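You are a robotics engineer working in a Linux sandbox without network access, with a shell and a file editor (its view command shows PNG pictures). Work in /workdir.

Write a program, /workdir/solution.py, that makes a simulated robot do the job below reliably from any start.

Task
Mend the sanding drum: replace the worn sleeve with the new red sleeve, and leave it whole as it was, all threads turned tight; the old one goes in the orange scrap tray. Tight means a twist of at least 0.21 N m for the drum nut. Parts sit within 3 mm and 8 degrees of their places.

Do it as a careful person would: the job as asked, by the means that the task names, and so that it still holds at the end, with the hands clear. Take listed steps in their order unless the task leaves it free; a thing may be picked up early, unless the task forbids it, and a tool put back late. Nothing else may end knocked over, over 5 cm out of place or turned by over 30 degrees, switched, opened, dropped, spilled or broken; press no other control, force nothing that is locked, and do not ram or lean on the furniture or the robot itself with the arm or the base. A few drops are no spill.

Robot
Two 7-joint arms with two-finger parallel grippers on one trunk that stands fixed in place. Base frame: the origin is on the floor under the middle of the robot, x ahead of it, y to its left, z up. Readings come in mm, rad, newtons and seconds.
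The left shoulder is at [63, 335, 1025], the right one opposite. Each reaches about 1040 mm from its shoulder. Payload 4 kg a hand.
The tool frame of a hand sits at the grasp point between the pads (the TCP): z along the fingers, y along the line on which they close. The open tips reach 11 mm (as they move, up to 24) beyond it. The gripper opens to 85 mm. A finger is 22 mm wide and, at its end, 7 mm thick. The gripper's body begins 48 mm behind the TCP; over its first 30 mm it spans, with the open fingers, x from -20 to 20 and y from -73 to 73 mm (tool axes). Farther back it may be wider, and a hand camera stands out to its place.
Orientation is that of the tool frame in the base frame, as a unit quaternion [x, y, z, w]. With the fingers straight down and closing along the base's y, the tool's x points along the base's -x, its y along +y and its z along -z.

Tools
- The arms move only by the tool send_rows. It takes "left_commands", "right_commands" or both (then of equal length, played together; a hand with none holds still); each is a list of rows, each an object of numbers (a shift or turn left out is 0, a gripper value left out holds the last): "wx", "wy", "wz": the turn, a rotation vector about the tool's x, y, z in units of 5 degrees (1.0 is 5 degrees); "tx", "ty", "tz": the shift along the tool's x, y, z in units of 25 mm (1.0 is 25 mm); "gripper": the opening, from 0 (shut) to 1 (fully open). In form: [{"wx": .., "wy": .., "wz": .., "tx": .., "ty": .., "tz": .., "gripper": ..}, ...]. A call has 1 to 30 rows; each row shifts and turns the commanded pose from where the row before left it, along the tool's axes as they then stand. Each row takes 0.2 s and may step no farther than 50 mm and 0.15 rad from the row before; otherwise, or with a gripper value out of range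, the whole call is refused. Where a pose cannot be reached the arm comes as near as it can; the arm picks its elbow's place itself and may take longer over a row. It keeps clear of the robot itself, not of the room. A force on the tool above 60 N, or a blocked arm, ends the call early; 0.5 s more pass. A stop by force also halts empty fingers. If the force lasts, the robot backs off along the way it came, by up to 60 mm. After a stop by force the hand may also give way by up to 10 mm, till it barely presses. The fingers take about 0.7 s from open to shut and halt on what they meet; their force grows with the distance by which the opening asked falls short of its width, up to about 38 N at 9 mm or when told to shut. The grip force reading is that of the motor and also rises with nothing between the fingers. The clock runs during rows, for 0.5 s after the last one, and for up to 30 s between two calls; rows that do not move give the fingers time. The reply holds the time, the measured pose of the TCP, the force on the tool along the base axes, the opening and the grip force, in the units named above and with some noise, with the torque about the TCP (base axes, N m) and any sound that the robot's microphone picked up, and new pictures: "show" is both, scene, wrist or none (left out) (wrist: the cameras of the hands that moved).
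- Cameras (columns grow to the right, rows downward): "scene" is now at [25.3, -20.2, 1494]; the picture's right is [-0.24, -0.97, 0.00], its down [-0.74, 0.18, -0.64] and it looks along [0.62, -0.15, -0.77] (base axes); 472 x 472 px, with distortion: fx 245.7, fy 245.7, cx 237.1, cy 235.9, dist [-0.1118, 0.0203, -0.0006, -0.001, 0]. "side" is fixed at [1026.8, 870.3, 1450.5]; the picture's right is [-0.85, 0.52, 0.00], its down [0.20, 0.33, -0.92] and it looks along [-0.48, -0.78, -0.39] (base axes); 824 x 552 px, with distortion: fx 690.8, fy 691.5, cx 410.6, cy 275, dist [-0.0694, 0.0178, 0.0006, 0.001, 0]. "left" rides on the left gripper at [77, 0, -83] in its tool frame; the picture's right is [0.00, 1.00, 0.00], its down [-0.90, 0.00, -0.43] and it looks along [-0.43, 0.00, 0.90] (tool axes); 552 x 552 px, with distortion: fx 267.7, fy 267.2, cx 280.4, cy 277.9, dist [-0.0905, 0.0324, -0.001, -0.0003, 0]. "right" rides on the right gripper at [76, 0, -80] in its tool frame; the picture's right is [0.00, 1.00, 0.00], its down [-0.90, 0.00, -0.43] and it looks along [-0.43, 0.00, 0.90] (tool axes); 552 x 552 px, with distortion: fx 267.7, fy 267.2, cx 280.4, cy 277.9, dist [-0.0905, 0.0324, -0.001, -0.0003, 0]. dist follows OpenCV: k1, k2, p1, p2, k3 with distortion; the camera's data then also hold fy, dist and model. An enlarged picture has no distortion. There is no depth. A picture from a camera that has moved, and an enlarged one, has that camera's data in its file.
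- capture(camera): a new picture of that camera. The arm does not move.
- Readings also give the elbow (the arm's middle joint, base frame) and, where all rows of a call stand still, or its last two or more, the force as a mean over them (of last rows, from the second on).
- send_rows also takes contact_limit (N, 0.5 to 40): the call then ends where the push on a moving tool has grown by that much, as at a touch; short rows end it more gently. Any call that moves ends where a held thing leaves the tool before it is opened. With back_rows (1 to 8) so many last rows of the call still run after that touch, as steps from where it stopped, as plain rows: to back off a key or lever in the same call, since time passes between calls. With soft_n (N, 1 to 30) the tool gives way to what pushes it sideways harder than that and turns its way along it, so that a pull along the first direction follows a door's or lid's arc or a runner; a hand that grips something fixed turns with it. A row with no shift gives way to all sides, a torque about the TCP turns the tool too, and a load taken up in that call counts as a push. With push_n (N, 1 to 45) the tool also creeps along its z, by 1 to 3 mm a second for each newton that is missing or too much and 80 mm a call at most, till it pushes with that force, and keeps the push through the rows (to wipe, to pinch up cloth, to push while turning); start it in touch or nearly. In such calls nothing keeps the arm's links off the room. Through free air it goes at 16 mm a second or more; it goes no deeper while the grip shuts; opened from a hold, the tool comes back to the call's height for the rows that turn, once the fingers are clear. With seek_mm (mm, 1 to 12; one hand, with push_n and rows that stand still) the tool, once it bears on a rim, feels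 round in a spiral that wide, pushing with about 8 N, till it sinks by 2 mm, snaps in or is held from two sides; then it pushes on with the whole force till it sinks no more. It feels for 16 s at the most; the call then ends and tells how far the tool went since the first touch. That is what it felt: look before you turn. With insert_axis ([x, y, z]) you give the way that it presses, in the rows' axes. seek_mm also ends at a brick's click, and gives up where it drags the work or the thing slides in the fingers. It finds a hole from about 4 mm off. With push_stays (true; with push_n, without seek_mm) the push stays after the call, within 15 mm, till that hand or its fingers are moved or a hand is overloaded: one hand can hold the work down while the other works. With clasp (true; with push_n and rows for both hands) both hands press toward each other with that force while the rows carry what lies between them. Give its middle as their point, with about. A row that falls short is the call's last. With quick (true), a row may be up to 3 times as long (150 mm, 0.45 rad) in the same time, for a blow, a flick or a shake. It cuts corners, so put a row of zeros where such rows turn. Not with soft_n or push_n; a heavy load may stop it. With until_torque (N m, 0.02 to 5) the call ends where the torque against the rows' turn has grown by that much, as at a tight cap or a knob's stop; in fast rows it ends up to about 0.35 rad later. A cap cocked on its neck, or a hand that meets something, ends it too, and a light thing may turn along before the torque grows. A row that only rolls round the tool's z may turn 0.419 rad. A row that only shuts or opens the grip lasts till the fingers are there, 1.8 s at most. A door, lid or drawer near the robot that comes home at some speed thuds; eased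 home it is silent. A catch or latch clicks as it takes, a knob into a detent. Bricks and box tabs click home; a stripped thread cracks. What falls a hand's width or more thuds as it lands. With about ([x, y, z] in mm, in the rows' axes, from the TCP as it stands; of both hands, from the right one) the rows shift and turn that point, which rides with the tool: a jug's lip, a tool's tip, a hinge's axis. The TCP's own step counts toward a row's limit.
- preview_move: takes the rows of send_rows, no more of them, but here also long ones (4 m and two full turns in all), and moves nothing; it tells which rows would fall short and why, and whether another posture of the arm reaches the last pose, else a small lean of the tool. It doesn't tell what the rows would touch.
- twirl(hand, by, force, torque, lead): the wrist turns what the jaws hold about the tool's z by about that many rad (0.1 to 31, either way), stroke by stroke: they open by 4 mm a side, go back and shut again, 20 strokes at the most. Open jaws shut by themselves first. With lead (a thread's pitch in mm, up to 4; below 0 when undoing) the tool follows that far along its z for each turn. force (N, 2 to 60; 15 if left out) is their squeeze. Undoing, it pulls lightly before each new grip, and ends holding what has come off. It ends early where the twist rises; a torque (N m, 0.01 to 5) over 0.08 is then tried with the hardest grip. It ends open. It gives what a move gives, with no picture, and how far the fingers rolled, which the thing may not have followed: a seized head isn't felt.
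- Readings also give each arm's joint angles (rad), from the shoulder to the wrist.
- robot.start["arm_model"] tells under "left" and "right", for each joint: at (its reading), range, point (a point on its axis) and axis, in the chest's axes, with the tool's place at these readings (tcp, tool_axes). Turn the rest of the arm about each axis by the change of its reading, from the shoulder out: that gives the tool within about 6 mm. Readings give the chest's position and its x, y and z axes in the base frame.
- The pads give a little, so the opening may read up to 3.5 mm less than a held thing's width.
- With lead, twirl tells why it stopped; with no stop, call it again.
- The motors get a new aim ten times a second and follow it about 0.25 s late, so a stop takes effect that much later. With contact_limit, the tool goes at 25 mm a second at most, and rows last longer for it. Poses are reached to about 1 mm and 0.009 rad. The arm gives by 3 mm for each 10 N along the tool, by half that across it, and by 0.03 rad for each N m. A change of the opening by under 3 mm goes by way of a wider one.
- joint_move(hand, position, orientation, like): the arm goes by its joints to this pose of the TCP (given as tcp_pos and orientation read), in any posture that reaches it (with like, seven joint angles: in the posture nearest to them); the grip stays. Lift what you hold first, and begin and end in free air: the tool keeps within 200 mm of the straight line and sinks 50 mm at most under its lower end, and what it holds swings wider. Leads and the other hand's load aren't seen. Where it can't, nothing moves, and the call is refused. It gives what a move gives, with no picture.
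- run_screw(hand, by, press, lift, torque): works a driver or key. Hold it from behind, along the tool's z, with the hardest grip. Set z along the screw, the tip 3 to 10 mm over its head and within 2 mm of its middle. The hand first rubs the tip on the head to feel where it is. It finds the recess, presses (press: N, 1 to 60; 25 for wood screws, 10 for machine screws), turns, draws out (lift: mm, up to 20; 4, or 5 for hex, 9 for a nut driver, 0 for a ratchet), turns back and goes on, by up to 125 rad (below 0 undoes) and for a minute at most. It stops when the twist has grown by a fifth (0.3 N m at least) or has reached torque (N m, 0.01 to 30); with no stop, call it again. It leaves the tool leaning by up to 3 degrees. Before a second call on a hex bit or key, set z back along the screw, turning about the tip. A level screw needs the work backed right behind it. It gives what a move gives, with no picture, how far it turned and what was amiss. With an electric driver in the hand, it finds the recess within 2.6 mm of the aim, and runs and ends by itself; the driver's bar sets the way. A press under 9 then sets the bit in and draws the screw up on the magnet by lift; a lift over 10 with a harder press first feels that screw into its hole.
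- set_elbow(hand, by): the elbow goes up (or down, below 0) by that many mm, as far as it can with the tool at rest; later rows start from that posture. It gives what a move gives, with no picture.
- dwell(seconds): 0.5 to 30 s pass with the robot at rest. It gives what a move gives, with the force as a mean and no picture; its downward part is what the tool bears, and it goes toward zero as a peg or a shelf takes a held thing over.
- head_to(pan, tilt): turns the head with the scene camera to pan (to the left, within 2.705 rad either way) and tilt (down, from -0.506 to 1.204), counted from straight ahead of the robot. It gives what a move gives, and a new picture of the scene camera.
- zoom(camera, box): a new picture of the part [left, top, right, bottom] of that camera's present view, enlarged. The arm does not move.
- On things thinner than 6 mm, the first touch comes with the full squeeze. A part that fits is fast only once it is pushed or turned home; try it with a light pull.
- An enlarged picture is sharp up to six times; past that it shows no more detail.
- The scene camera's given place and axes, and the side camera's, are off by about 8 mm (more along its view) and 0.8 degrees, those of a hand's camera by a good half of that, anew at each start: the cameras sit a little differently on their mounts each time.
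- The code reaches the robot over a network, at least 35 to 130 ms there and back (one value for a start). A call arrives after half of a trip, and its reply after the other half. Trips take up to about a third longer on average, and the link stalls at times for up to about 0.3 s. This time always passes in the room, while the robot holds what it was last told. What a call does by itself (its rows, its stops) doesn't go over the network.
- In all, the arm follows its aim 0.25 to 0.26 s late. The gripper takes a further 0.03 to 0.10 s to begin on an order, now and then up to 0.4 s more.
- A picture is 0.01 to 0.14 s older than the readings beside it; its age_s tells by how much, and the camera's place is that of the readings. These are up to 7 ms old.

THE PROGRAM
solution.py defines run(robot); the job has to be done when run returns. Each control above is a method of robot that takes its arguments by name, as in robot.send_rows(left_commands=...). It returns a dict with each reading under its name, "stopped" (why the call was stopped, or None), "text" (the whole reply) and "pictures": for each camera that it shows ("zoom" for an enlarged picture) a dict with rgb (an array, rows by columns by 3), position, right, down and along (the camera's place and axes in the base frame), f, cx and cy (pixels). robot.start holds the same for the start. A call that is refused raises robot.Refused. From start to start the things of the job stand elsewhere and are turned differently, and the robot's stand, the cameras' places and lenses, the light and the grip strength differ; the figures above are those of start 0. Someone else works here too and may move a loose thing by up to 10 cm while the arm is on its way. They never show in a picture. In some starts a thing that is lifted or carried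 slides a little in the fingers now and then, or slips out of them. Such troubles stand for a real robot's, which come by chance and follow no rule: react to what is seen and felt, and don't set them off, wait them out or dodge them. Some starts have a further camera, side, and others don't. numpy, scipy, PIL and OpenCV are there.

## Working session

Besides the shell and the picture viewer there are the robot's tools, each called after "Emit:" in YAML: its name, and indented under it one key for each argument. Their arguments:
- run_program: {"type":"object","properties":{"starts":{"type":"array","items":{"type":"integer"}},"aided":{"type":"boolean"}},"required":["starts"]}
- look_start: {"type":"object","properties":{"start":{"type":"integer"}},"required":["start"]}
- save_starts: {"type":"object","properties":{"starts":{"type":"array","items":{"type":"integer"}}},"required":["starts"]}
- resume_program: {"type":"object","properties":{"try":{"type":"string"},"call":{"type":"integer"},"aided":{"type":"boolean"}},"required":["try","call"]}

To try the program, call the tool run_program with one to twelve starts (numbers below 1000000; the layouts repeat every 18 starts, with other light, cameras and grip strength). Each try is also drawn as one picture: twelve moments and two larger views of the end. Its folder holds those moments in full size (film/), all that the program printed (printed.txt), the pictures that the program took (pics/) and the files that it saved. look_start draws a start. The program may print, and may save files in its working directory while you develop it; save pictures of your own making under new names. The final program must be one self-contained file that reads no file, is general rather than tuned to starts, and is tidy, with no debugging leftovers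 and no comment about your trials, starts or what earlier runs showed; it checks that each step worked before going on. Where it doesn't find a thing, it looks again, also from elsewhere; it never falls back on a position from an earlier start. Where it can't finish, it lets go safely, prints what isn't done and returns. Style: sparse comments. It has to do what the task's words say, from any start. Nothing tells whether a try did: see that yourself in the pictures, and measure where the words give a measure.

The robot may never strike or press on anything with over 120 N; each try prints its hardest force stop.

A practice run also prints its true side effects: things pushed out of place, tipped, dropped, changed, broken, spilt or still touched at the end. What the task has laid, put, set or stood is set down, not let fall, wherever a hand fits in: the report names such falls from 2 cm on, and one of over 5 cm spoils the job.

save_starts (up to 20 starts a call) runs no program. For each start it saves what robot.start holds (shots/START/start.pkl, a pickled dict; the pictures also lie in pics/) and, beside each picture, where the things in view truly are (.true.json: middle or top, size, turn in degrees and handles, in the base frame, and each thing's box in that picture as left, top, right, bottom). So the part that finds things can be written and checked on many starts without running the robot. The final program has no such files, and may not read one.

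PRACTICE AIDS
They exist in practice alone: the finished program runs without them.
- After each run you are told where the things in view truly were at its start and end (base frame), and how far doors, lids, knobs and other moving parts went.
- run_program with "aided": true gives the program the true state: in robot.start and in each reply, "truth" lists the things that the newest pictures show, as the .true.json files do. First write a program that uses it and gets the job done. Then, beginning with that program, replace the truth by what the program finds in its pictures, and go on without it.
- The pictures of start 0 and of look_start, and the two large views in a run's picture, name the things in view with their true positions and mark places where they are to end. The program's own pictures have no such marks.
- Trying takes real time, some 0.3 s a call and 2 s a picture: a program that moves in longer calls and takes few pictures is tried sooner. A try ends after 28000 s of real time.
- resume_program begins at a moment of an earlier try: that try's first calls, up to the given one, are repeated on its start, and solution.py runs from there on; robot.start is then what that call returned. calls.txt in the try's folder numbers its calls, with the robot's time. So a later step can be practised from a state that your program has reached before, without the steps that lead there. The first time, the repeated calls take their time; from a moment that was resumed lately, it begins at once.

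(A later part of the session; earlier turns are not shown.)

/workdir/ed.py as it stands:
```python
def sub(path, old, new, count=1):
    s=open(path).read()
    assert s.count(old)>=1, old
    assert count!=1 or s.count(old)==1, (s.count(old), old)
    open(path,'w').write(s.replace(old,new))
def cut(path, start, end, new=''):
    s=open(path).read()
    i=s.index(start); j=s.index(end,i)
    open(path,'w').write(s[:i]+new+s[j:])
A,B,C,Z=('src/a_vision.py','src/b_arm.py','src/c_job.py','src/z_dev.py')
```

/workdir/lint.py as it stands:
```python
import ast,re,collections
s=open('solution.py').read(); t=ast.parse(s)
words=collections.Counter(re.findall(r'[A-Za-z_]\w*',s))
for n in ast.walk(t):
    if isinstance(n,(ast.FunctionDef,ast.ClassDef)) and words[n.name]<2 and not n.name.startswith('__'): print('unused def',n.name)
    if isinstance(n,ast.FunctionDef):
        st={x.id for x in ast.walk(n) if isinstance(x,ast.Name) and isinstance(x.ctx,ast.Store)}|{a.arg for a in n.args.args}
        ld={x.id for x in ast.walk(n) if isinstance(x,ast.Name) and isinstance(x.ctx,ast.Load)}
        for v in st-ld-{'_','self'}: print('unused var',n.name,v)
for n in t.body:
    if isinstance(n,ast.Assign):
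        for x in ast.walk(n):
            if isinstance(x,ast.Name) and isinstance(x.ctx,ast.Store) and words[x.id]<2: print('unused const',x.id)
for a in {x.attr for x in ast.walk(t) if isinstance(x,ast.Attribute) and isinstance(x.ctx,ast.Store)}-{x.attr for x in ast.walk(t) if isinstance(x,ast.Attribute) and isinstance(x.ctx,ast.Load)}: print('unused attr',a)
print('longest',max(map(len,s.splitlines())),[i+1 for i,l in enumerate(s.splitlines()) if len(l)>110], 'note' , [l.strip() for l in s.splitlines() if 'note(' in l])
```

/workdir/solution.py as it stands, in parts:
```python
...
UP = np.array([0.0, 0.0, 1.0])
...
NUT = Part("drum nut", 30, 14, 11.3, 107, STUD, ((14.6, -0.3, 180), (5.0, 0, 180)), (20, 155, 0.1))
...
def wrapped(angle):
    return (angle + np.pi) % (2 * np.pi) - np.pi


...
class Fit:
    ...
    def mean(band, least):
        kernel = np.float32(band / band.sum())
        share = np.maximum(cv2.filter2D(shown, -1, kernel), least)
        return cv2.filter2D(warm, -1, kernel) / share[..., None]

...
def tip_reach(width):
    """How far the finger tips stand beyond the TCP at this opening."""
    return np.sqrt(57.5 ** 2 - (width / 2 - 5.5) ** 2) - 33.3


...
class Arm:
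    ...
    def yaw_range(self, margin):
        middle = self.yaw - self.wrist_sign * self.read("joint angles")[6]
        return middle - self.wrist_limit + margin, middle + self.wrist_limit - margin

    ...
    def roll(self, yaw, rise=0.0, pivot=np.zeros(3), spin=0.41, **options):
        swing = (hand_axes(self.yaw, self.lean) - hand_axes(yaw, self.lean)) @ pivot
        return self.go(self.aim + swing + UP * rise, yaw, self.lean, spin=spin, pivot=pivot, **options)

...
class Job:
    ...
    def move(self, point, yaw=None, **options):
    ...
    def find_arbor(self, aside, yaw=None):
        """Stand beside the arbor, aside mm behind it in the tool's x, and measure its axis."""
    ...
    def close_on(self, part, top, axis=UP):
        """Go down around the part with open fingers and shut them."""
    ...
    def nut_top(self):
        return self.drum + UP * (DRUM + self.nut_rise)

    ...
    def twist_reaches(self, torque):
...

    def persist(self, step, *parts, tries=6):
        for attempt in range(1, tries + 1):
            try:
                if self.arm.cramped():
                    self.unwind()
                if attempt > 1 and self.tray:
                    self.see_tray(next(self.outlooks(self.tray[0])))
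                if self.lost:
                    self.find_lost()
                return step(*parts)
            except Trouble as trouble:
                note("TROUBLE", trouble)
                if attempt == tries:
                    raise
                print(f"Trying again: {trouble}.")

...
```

Emit:
run_program:
  starts: [250,255,256]

```text
start 250: the program ran to its end; ended at 651 s after 327 calls; force stops 0; side effects: none; picture: runs/033_start250/film.png
truly, at the start (base frame, mm): new red sleeve middle [447.0, -13.0, 823.0], turned -38.0 degrees; blue parting ring middle [513.0, -81.0, 879.0], turned 135.0 degrees; yellow sleeve middle [513.0, -81.0, 896.0], turned 135.0 degrees; pressure plate middle [513.0, -81.0, 913.0], turned 135.0 degrees; drum nut middle [513.0, -81.0, 924.0], turned 135.0 degrees; worn sleeve middle [513.0, -81.0, 862.0], turned 135.0 degrees; scrap top [608.0, -177.0, 814.0], turned 135.0 degrees; drum arbor middle [513.0, -81.0, 870.0], turned 135.0 degrees; drum repair board middle [491.0, -103.0, 819.0], turned 135.0 degrees; wooden mallet middle [693.0, 283.0, 829.0], turned -139.0 degrees; hilt button middle [683.0, 25.0, 839.0], slid to -0.0 (shut 0.0, open 2.0); orange scrap tray middle [608.0, -177.0, 824.0], turned 135.0 degrees; prop hilt middle [721.0, -9.0, 818.0], turned 138.0 degrees; paste wax tin lid middle [778.0, 85.0, 830.0], turned 135.0 degrees
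truly, at the end (base frame, mm): new red sleeve middle [512.0, -79.0, 862.0], turned -24.0 degrees; blue parting ring middle [511.0, -80.0, 879.0], turned 137.0 degrees; yellow sleeve middle [512.0, -80.0, 896.0], turned 136.0 degrees; pressure plate middle [511.0, -80.0, 912.0], turned 135.0 degrees; drum nut middle [512.0, -80.0, 923.0], turned 25.0 degrees; worn sleeve middle [606.0, -175.0, 827.0], turned 124.0 degrees; scrap top [607.0, -176.0, 814.0], turned 135.0 degrees; drum arbor middle [512.0, -80.0, 870.0], turned 137.0 degrees; drum repair board middle [490.0, -101.0, 819.0], turned 135.0 degrees; orange scrap tray middle [607.0, -176.0, 824.0], turned 135.0 degrees; hilt button middle [683.0, 25.0, 839.0], slid to -0.0 (shut 0.0, open 2.0); prop hilt middle [721.0, -9.0, 818.0], turned 138.0 degrees; paste wax tin lid middle [778.0, 85.0, 830.0], turned 135.0 degrees; wooden mallet middle [693.0, 283.0, 829.0], turned -139.0 degrees; paste wax tin middle [778.0, 85.0, 816.0], turned 135.0 degrees
truly, parts that move: hilt button slides from 0 (shut) to 2 (open) mm: -0 at the start, -0 to -0 on the way, -0 at the end
The drum is mended.
calls 327 time 650.9

start 255: the program ran to its end; ended at 655 s after 319 calls; force stops 0; side effects: none; picture: runs/033_start255/film.png
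truly, at the start (base frame, mm): new red sleeve middle [449.0, -128.0, 823.0], turned 159.0 degrees; blue parting ring middle [548.0, -117.0, 879.0], turned 135.0 degrees; yellow sleeve middle [548.0, -117.0, 896.0], turned 135.0 degrees; pressure plate middle [548.0, -117.0, 913.0], turned 135.0 degrees; drum nut middle [548.0, -117.0, 924.0], turned 135.0 degrees; worn sleeve middle [548.0, -117.0, 862.0], turned 135.0 degrees; scrap top [643.0, -212.0, 814.0], turned 135.0 degrees; drum arbor middle [548.0, -117.0, 870.0], turned 135.0 degrees; orange scrap tray middle [643.0, -212.0, 824.0], turned 135.0 degrees; wooden mallet middle [728.0, 247.0, 829.0], turned -139.0 degrees; drum repair board middle [527.0, -138.0, 819.0], turned 135.0 degrees; hilt button middle [718.0, -10.0, 839.0], slid to -0.0 (shut 0.0, open 2.0)
truly, at the end (base frame, mm): new red sleeve middle [547.0, -117.0, 862.0], turned 157.0 degrees; blue parting ring middle [548.0, -116.0, 879.0], turned 136.0 degrees; yellow sleeve middle [548.0, -117.0, 896.0], turned 134.0 degrees; pressure plate middle [548.0, -116.0, 912.0], turned -61.0 degrees; drum nut middle [548.0, -117.0, 923.0], turned 29.0 degrees; worn sleeve middle [645.0, -212.0, 827.0], turned 125.0 degrees; scrap top [643.0, -212.0, 814.0], turned 135.0 degrees; drum arbor middle [548.0, -117.0, 870.0], turned 135.0 degrees; drum repair board middle [527.0, -138.0, 819.0], turned 135.0 degrees; orange scrap tray middle [643.0, -212.0, 824.0], turned 135.0 degrees; hilt button middle [718.0, -10.0, 839.0], slid to -0.0 (shut 0.0, open 2.0); prop hilt middle [756.0, -44.0, 818.0], turned 138.0 degrees; paste wax tin lid middle [813.0, 49.0, 830.0], turned 135.0 degrees; wooden mallet middle [728.0, 247.0, 829.0], turned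 -139.0 degrees; paste wax tin middle [813.0, 49.0, 816.0], turned 135.0 degrees
truly, parts that move: hilt button slides from 0 (shut) to 2 (open) mm: -0 at the start, -0 to -0 on the way, -0 at the end
The drum is mended.
calls 319 time 655.3

start 256: the program ran to its end; ended at 672 s after 316 calls; force stops 0; side effects: none; picture: runs/033_start256/film.png
truly, at the start (base frame, mm): new red sleeve middle [554.0, 69.0, 823.0], turned 164.0 degrees; blue parting ring middle [654.0, -11.0, 879.0], turned 135.0 degrees; yellow sleeve middle [654.0, -11.0, 896.0], turned 135.0 degrees; pressure plate middle [654.0, -11.0, 913.0], turned 135.0 degrees; drum nut middle [654.0, -11.0, 924.0], turned 135.0 degrees; worn sleeve middle [654.0, -11.0, 862.0], turned 135.0 degrees; scrap top [750.0, -106.0, 814.0], turned 135.0 degrees
truly, at the end (base frame, mm): new red sleeve middle [655.0, -10.0, 862.0], turned 164.0 degrees; blue parting ring middle [654.0, -9.0, 879.0], turned 130.0 degrees; yellow sleeve middle [655.0, -10.0, 896.0], turned 139.0 degrees; pressure plate middle [654.0, -10.0, 912.0], turned 128.0 degrees; drum nut middle [654.0, -9.0, 923.0], turned 175.0 degrees; worn sleeve middle [749.0, -108.0, 827.0], turned 139.0 degrees; scrap top [747.0, -108.0, 814.0], turned 133.0 degrees; drum arbor middle [655.0, -9.0, 870.0], turned 131.0 degrees; drum repair board middle [632.0, -30.0, 819.0], turned 133.0 degrees; orange scrap tray middle [747.0, -108.0, 824.0], turned 133.0 degrees; hilt button middle [824.0, 96.0, 839.0], slid to -0.0 (shut 0.0, open 2.0); prop hilt middle [862.0, 62.0, 818.0], turned 138.0 degrees; paste wax tin lid middle [919.0, 156.0, 830.0], turned 135.0 degrees; wooden mallet middle [834.0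, 354.0, 829.0], turned -139.0 degrees; paste wax tin middle [919.0, 156.0, 816.0], turned 135.0 degrees
truly, parts that move: hilt button slides from 0 (shut) to 2 (open) mm: -0 at the start, -0 to -0 on the way, -0 at the end
The drum is mended.
calls 316 time 671.8
```

```bash
cd /workdir; wc -l solution.py; diff -rq src keep/src_031; for s in 250 255 256; do echo == $s; grep -h ">> twirl\|>> last stroke\|>> inspect" runs/033_start$s/log.txt | sed 's/np.float64//g' | cut -c1-150; done; cat x_tight2.py | head -60; cat runs/031_start250/pics/107_right.json
```

```text
1494 solution.py
== 250
[309 612s] >> twirl 0.273 None 0.995
[313 630s] >> twirl 0.273 the twist at the wrist rose to the torque asked for 0.559
[317 636s] >> last stroke [ 0.03 -0.2   0.04]
[326 649s] >> inspect [  0.17  -0.04 121.  ] 0.866 [(1.0), (1.0), (1.0)]
== 255
[304 633s] >> twirl 0.273 the twist at the wrist rose to the torque asked for 0.785
[309 640s] >> last stroke [-0.01  0.    0.15]
[318 653s] >> inspect [  0.21  -0.28 121.  ] 0.935 [(1.0), (1.0), (1.0)]
== 256
[299 634s] >> twirl 0.273 None 0.995
[302 650s] >> twirl 0.273 the twist at the wrist rose to the torque asked for 0.297
[306 656s] >> last stroke [ 0.03 -0.07  0.15]
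[315 670s] >> inspect [  0.27  -0.07 121.  ] 0.924 [(1.0), (1.0), (1.0)]


def _rel(job):
    r = job.robot.zoom(camera="right", box=[180, 180, 380, 380])
    T = {t["name"]: t for t in r["truth"]}
    g = lambda n: T[n]["yaw"] if n in T else np.nan
    return [round(wrapped(np.radians(g("drum nut") - g("drum arbor"))) * 57.296), g("drum arbor"), g("drum repair board")]


def _mend(self):
    arm = self.arm
    self.clear_other_hand(); self.measure_drum(); self.find_arbor(0, arm.yaw)
    low, high = arm.yaw_range(0.2)
    arm.roll(low)
    self.move(self.nut_top() + UP * (tip_reach(NUT.width) + 12), width=NUT.width + 14, rest=2)
    self.close_on(NUT, self.nut_top())
    def profile(step, n):
        out = []
        for _ in range(n):
            arm.roll(arm.yaw + step); m = arm.read("moment")[2]
            r = _rel(self)
            out.append(f"{r[0]}/{r[1]:.0f}:{m:.2f}")
        note("TIGHT profile", " ".join(out))
    note("TIGHT start", _rel(self), arm.read("grip_force"))
    profile(0.14, 20)
    self.regrip_nut(high)
    profile(-0.14, 26)
    def loosen():
        low, high = arm.yaw_range(0.2)
        self.regrip_nut(low); arm.roll(low + 3.6)
        self.regrip_nut(high); self.stroke(low, 0.14); self.nut_rise = 0
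        return _rel(self)
    def tw(torque):
        arm.fingers(NUT.width + 9)
        arm.roll(max(arm.yaw, np.mean(arm.yaw_range(0))))
        arm.home_in(self.grip_place(NUT, self.nut_top()), 1.0, 1)
        arm.reply = self.robot.twirl(hand=arm.side, by=4.0, force=60, torque=float(torque), lead=PITCH)
        arm.take_over()
        return torque, _rel(self), (arm.reply["stopped"] or "-")[-20:], arm.reply.get("fingers rolled")
    def own(angle, spin, **k):
        high = arm.yaw_range(0.2)[1]
        self.regrip_nut(high)
        s = arm.roll(high - angle, spin=spin, **k)
        m = float(arm.read("moment")[2]); f = float(arm.read("ft_force")[2])
        arm.fingers(NUT.width + 9)
        return "own", angle, spin, k, _rel(self), m, f, (s or "-")[:18]
    note("TIGHT", loosen(), tw(0.25), tw(0.3), tw(0.357))
    note("TIGHT", loosen(), tw(0.357), tw(0.304))
    note("TIGHT", loosen(), own(2.8, 0.41), tw(0.3))
    note("TIGHT", loosen(), own(2.8, 0.1), tw(0.3))
    note("TIGHT", loosen(), own(2.8, 0.1, until_torque=0.26), own(1.5, 0.1, until_torque=0.3), own(1.5, 0.1, until_torque=0.34))
    note("TIGHT", loosen(), own(2.8, 0.2, push_n=6), tw(0.3))


Job.mend = _mend
{"position": [414.7, -82.2, 1145.5], "right": [-0.0032, 1.0, -0.0002], "down": [0.9021, 0.003, 0.4314], "along": [0.4314, 0.0012, -0.9021], "f": 267.7, "cx": 280.4, "cy": 277.9, "fy": 267.2, "dist": [-0.0905, 0.0324, -0.001, -0.0003, 0], "model": "radial", "age_s": 0.028}
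```

```bash
cd /workdir && for d in runs/030_* runs/033_*; do echo "$d $(grep -h '>> twirl' $d/log.txt | sed 's/.*twirl 0.273//; s/the twist at the wrist rose to the torque asked for/TORQUE/' | tr '\n' '|') $(grep -h '>> last stroke' $d/log.txt | sed 's/.*last stroke//')"; done; grep -h ">> spot drum nut" runs/033_start250/log.txt; grep -c "is not free" runs/0[23]*/printed.txt | grep -v ":0"
```

```text
runs/030_start235  None 0.995| TORQUE 0.297|  [ 0.   -0.02  0.19]
runs/030_start236  None 0.995| TORQUE 0.192|  [0.34 0.43 0.26]
runs/030_start237  None 0.995| TORQUE 0.297|  [-0.26  0.02  0.19]
runs/030_start238  None 0.995| TORQUE 0.192|  [-0.06  0.02  0.14]
runs/030_start239  TORQUE 0.698|  [-0.13 -0.03  0.15]
runs/030_start240  None 0.995| TORQUE 0.192|  [-0.22  0.06  0.24]
runs/030_start241  None 0.995| TORQUE 0.192|  [ 0.03 -0.37  0.12]
runs/030_start242  None 0.995| TORQUE 0.192|  [0.02 0.1  0.17]
runs/030_start243  None 0.995| TORQUE 0.192|  [0.12 0.29 0.2 ]
runs/030_start244  TORQUE 0.785|  [-0.01 -0.1   0.25]
runs/030_start245  None 0.995| TORQUE 0.192|  [ 0.03 -0.37  0.2 ]
runs/030_start246  None 0.995| TORQUE 0.140|  [-0.03 -0.14  0.18]
runs/033_start250  None 0.995| TORQUE 0.559|  [ 0.03 -0.2   0.04]
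runs/033_start255  TORQUE 0.785|  [-0.01  0.    0.15]
runs/033_start256  None 0.995| TORQUE 0.297|  [ 0.03 -0.07  0.15]
[38 77s] >> spot drum nut 90.658 [ 546.54 -263.29  809.95] -5.760 17.762
runs/031_start250/printed.txt:1
```

```bash
cd /workdir && cat build.py && cat > x_final_twist.py <<'E'


def _rel(job):
    r = job.robot.zoom(camera="right", box=[180, 180, 380, 380])
    T = {t["name"]: t for t in r["truth"]}
    g = lambda n: T[n]["yaw"] if n in T else np.nan
    return round(wrapped(np.radians(g("drum nut") - g("drum arbor"))) * 57.296, 1)


_plain_mend = Job.mend


def _mend(self):
    _plain_mend(self)
    arm = self.arm
    self.find_arbor(0, arm.yaw)
    arm.roll(np.mean(arm.yaw_range(0)))
    self.move(self.nut_top() + UP * (tip_reach(NUT.width) + 12), width=NUT.width + 14, rest=2)
    self.close_on(NUT, self.nut_top())
    out = [f"nut-arbor {_rel(self)}"]
    for torque in (0.21, 0.25, 0.29):
        reached = self.twist_reaches(torque)
        out.append(f"{torque}: reached {reached}, nut-arbor {_rel(self)}")
    print("TWIST", "; ".join(out))


Job.mend = _mend
E
python - <<'E'
from ed import *
sub(C,"def persist(self, step, *parts, tries=6):","def persist(self, step, *parts, tries=8):")
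E
python build.py x_final_twist.py; tail -25 solution.py | head -8
```

```text
import sys,re
s=''.join(open(f'src/{n}.py').read() for n in ('a_vision','b_arm','c_job'))
if 'final' in sys.argv:
    s=''.join(l for l in s.splitlines(True) if not re.match(r'\s*note\(',l))
else:
    s+=open('src/z_dev.py').read()
    for a in sys.argv[1:]: s+=open(a).read()
open('solution.py','w').write(s)
compile(s,'solution.py','exec')
print(len(s.splitlines()),'lines')
1521 lines
def _rel(job):
    r = job.robot.zoom(camera="right", box=[180, 180, 380, 380])
    T = {t["name"]: t for t in r["truth"]}
    g = lambda n: T[n]["yaw"] if n in T else np.nan
    return round(wrapped(np.radians(g("drum nut") - g("drum arbor"))) * 57.296, 1)


_plain_mend = Job.mend
```

Emit:
run_program:
  starts: [247,250,254,256]
  aided: true

```text
start 247: the program ran to its end; ended at 675 s after 340 calls; force stops 0; side effects: none; picture: runs/034_start247/film.png
truly, at the start (base frame, mm): new red sleeve middle [379.0, 140.0, 823.0], turned 63.0 degrees; blue parting ring middle [405.0, -20.0, 879.0], turned 90.0 degrees; yellow sleeve middle [405.0, -20.0, 896.0], turned 90.0 degrees; pressure plate middle [405.0, -20.0, 913.0], turned 90.0 degrees; drum nut middle [405.0, -20.0, 924.0], turned 90.0 degrees; worn sleeve middle [405.0, -20.0, 862.0], turned 90.0 degrees; scrap top [405.0, -155.0, 814.0], turned 90.0 degrees; drum arbor middle [405.0, -20.0, 870.0], turned 90.0 degrees; orange scrap tray middle [405.0, -155.0, 824.0], turned 90.0 degrees; drum repair board middle [375.0, -20.0, 819.0], turned 90.0 degrees; hilt button middle [601.0, -65.0, 839.0], slid to -0.0 (shut 0.0, open 2.0); prop hilt middle [603.0, -116.0, 818.0], turned 93.0 degrees; paste wax tin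 lid middle [710.0, -90.0, 830.0], turned 90.0 degrees
truly, at the end (base frame, mm): new red sleeve middle [404.0, -19.0, 862.0], turned 65.0 degrees; blue parting ring middle [405.0, -20.0, 879.0], turned 81.0 degrees; yellow sleeve middle [405.0, -20.0, 896.0], turned 79.0 degrees; pressure plate middle [405.0, -21.0, 912.0], turned 77.0 degrees; drum nut middle [405.0, -20.0, 923.0], turned 165.0 degrees; worn sleeve middle [406.0, -155.0, 827.0], turned 35.0 degrees; scrap top [405.0, -155.0, 814.0], turned 90.0 degrees; drum arbor middle [405.0, -20.0, 870.0], turned 84.0 degrees; drum repair board middle [375.0, -20.0, 819.0], turned 90.0 degrees; orange scrap tray middle [405.0, -155.0, 824.0], turned 90.0 degrees; hilt button middle [601.0, -65.0, 839.0], slid to -0.0 (shut 0.0, open 2.0); prop hilt middle [603.0, -116.0, 818.0], turned 93.0 degrees; paste wax tin lid middle [710.0, -90.0, 830.0], turned 90.0 degrees; paste wax tin middle [710.0, -90.0, 816.0], turned 90.0 degrees; wooden mallet middle [790.0, 110.0, 829.0], turned 176.0 degrees
truly, parts that move: hilt button slides from 0 (shut) to 2 (open) mm: -0 at the start, -0 to -0 on the way, -0 at the end; screw case lid turns from 0 (shut) to 115 (open) degrees: -0 at the start, -0 to -0 on the way, -0 at the end
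TWIST nut-arbor 84.0; 0.21: reached True, nut-arbor 83.0; 0.25: reached True, nut-arbor 82.0; 0.29: reached True, nut-arbor 81.0
The drum is mended.
calls 340 time 675.1

start 250: the program ran to its end; ended at 697 s after 347 calls; force stops 0; side effects: none; picture: runs/034_start250/film.png
truly, at the start (base frame, mm): new red sleeve middle [447.0, -13.0, 823.0], turned -38.0 degrees; blue parting ring middle [513.0, -81.0, 879.0], turned 135.0 degrees; yellow sleeve middle [513.0, -81.0, 896.0], turned 135.0 degrees; pressure plate middle [513.0, -81.0, 913.0], turned 135.0 degrees; drum nut middle [513.0, -81.0, 924.0], turned 135.0 degrees; worn sleeve middle [513.0, -81.0, 862.0], turned 135.0 degrees; scrap top [608.0, -177.0, 814.0], turned 135.0 degrees; drum arbor middle [513.0, -81.0, 870.0], turned 135.0 degrees; drum repair board middle [491.0, -103.0, 819.0], turned 135.0 degrees; wooden mallet middle [693.0, 283.0, 829.0], turned -139.0 degrees; hilt button middle [683.0, 25.0, 839.0], slid to -0.0 (shut 0.0, open 2.0); orange scrap tray middle [608.0, -177.0, 824.0], turned 135.0 degrees; prop hilt middle [721.0, -9.0, 818.0], turned 138.0 degrees; paste wax tin lid middle [778.0, 85.0, 830.0], turned 135.0 degrees
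truly, at the end (base frame, mm): new red sleeve middle [512.0, -79.0, 862.0], turned -31.0 degrees; blue parting ring middle [512.0, -79.0, 879.0], turned 127.0 degrees; yellow sleeve middle [511.0, -80.0, 896.0], turned 125.0 degrees; pressure plate middle [511.0, -80.0, 912.0], turned 124.0 degrees; drum nut middle [512.0, -80.0, 923.0], turned 29.0 degrees; worn sleeve middle [605.0, -178.0, 827.0], turned 124.0 degrees; scrap top [606.0, -177.0, 814.0], turned 134.0 degrees; drum arbor middle [512.0, -80.0, 870.0], turned 128.0 degrees; drum repair board middle [490.0, -101.0, 819.0], turned 134.0 degrees; orange scrap tray middle [606.0, -177.0, 824.0], turned 134.0 degrees; hilt button middle [683.0, 25.0, 839.0], slid to -0.0 (shut 0.0, open 2.0); prop hilt middle [721.0, -9.0, 818.0], turned 138.0 degrees; paste wax tin lid middle [778.0, 85.0, 830.0], turned 135.0 degrees; paste wax tin middle [778.0, 85.0, 816.0], turned 135.0 degrees; wooden mallet middle [693.0, 283.0, 829.0], turned -139.0 degrees
truly, parts that move: hilt button slides from 0 (shut) to 2 (open) mm: -0 at the start, -0 to -0 on the way, -0 at the end
TWIST nut-arbor -97.0; 0.21: reached True, nut-arbor -97.0; 0.25: reached True, nut-arbor -98.0; 0.29: reached True, nut-arbor -99.0
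The drum is mended.
calls 347 time 696.5

start 254: the program ran to its end; ended at 663 s after 338 calls; force stops 0; side effects: none; picture: runs/034_start254/film.png
truly, at the start (base frame, mm): new red sleeve middle [448.0, 172.0, 823.0], turned 109.0 degrees; blue parting ring middle [513.0, 60.0, 879.0], turned 135.0 degrees; yellow sleeve middle [513.0, 60.0, 896.0], turned 135.0 degrees; pressure plate middle [513.0, 60.0, 913.0], turned 135.0 degrees; drum nut middle [513.0, 60.0, 924.0], turned 135.0 degrees; worn sleeve middle [513.0, 60.0, 862.0], turned 135.0 degrees; scrap top [608.0, -35.0, 814.0], turned 135.0 degrees; drum arbor middle [513.0, 60.0, 870.0], turned 135.0 degrees; orange scrap tray middle [608.0, -35.0, 824.0], turned 135.0 degrees; drum repair board middle [491.0, 39.0, 819.0], turned 135.0 degrees
truly, at the end (base frame, mm): new red sleeve middle [512.0, 60.0, 862.0], turned 96.0 degrees; blue parting ring middle [512.0, 60.0, 879.0], turned 118.0 degrees; yellow sleeve middle [512.0, 60.0, 896.0], turned 114.0 degrees; pressure plate middle [511.0, 59.0, 912.0], turned -72.0 degrees; drum nut middle [512.0, 60.0, 923.0], turned 151.0 degrees; worn sleeve middle [607.0, -36.0, 827.0], turned 145.0 degrees; scrap top [607.0, -37.0, 814.0], turned 134.0 degrees; drum arbor middle [512.0, 60.0, 870.0], turned 128.0 degrees; drum repair board middle [491.0, 39.0, 819.0], turned 134.0 degrees; orange scrap tray middle [607.0, -37.0, 824.0], turned 134.0 degrees; hilt button middle [683.0, 167.0, 839.0], slid to -0.0 (shut 0.0, open 2.0); prop hilt middle [721.0, 132.0, 818.0], turned 138.0 degrees; paste wax tin lid middle [778.0, 226.0, 830.0], turned 135.0 degrees; paste wax tin middle [778.0, 226.0, 816.0],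 turned 135.0 degrees; wooden mallet middle [693.0, 424.0, 829.0], turned -139.0 degrees
truly, parts that move: hilt button slides from 0 (shut) to 2 (open) mm: -0 at the start, -0 to -0 on the way, -0 at the end
TWIST nut-arbor 24.0; 0.21: reached True, nut-arbor 24.0; 0.25: reached True, nut-arbor 24.0; 0.29: reached True, nut-arbor 23.0
The drum is mended.
calls 338 time 663.3

start 256: the program ran to its end; ended at 925 s after 452 calls; force stops 0; side effects: none; picture: runs/034_start256/film.png
truly, at the start (base frame, mm): new red sleeve middle [554.0, 69.0, 823.0], turned 164.0 degrees; blue parting ring middle [654.0, -11.0, 879.0], turned 135.0 degrees; yellow sleeve middle [654.0, -11.0, 896.0], turned 135.0 degrees; pressure plate middle [654.0, -11.0, 913.0], turned 135.0 degrees; drum nut middle [654.0, -11.0, 924.0], turned 135.0 degrees; worn sleeve middle [654.0, -11.0, 862.0], turned 135.0 degrees; scrap top [750.0, -106.0, 814.0], turned 135.0 degrees
truly, at the end (base frame, mm): new red sleeve middle [654.0, -10.0, 862.0], turned 168.0 degrees; blue parting ring middle [654.0, -11.0, 879.0], turned 127.0 degrees; yellow sleeve middle [654.0, -11.0, 896.0], turned 150.0 degrees; pressure plate middle [654.0, -11.0, 912.0], turned 124.0 degrees; drum nut middle [654.0, -11.0, 923.0], turned -156.0 degrees; worn sleeve middle [752.0, -108.0, 827.0], turned 139.0 degrees; scrap top [749.0, -107.0, 814.0], turned 135.0 degrees; drum arbor middle [654.0, -11.0, 870.0], turned 128.0 degrees; drum repair board middle [633.0, -32.0, 819.0], turned 135.0 degrees; orange scrap tray middle [749.0, -107.0, 824.0], turned 135.0 degrees; hilt button middle [824.0, 96.0, 839.0], slid to -0.0 (shut 0.0, open 2.0); prop hilt middle [862.0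, 62.0, 818.0], turned 138.0 degrees; paste wax tin lid middle [919.0, 156.0, 830.0], turned 135.0 degrees; paste wax tin middle [919.0, 156.0, 816.0], turned 135.0 degrees; wooden mallet middle [834.0, 354.0, 829.0], turned -139.0 degrees
truly, parts that move: hilt button slides from 0 (shut) to 2 (open) mm: -0 at the start, -0 to -0 on the way, -0 at the end
Trying again: the drum nut left the fingers.
Trying again: the drum nut left the fingers.
Trying again: the drum nut is not where it was.
TWIST nut-arbor 78.0; 0.21: reached True, nut-arbor 77.0; 0.25: reached True, nut-arbor 76.0; 0.29: reached True, nut-arbor 76.0
The drum is mended.
calls 452 time 924.7
```

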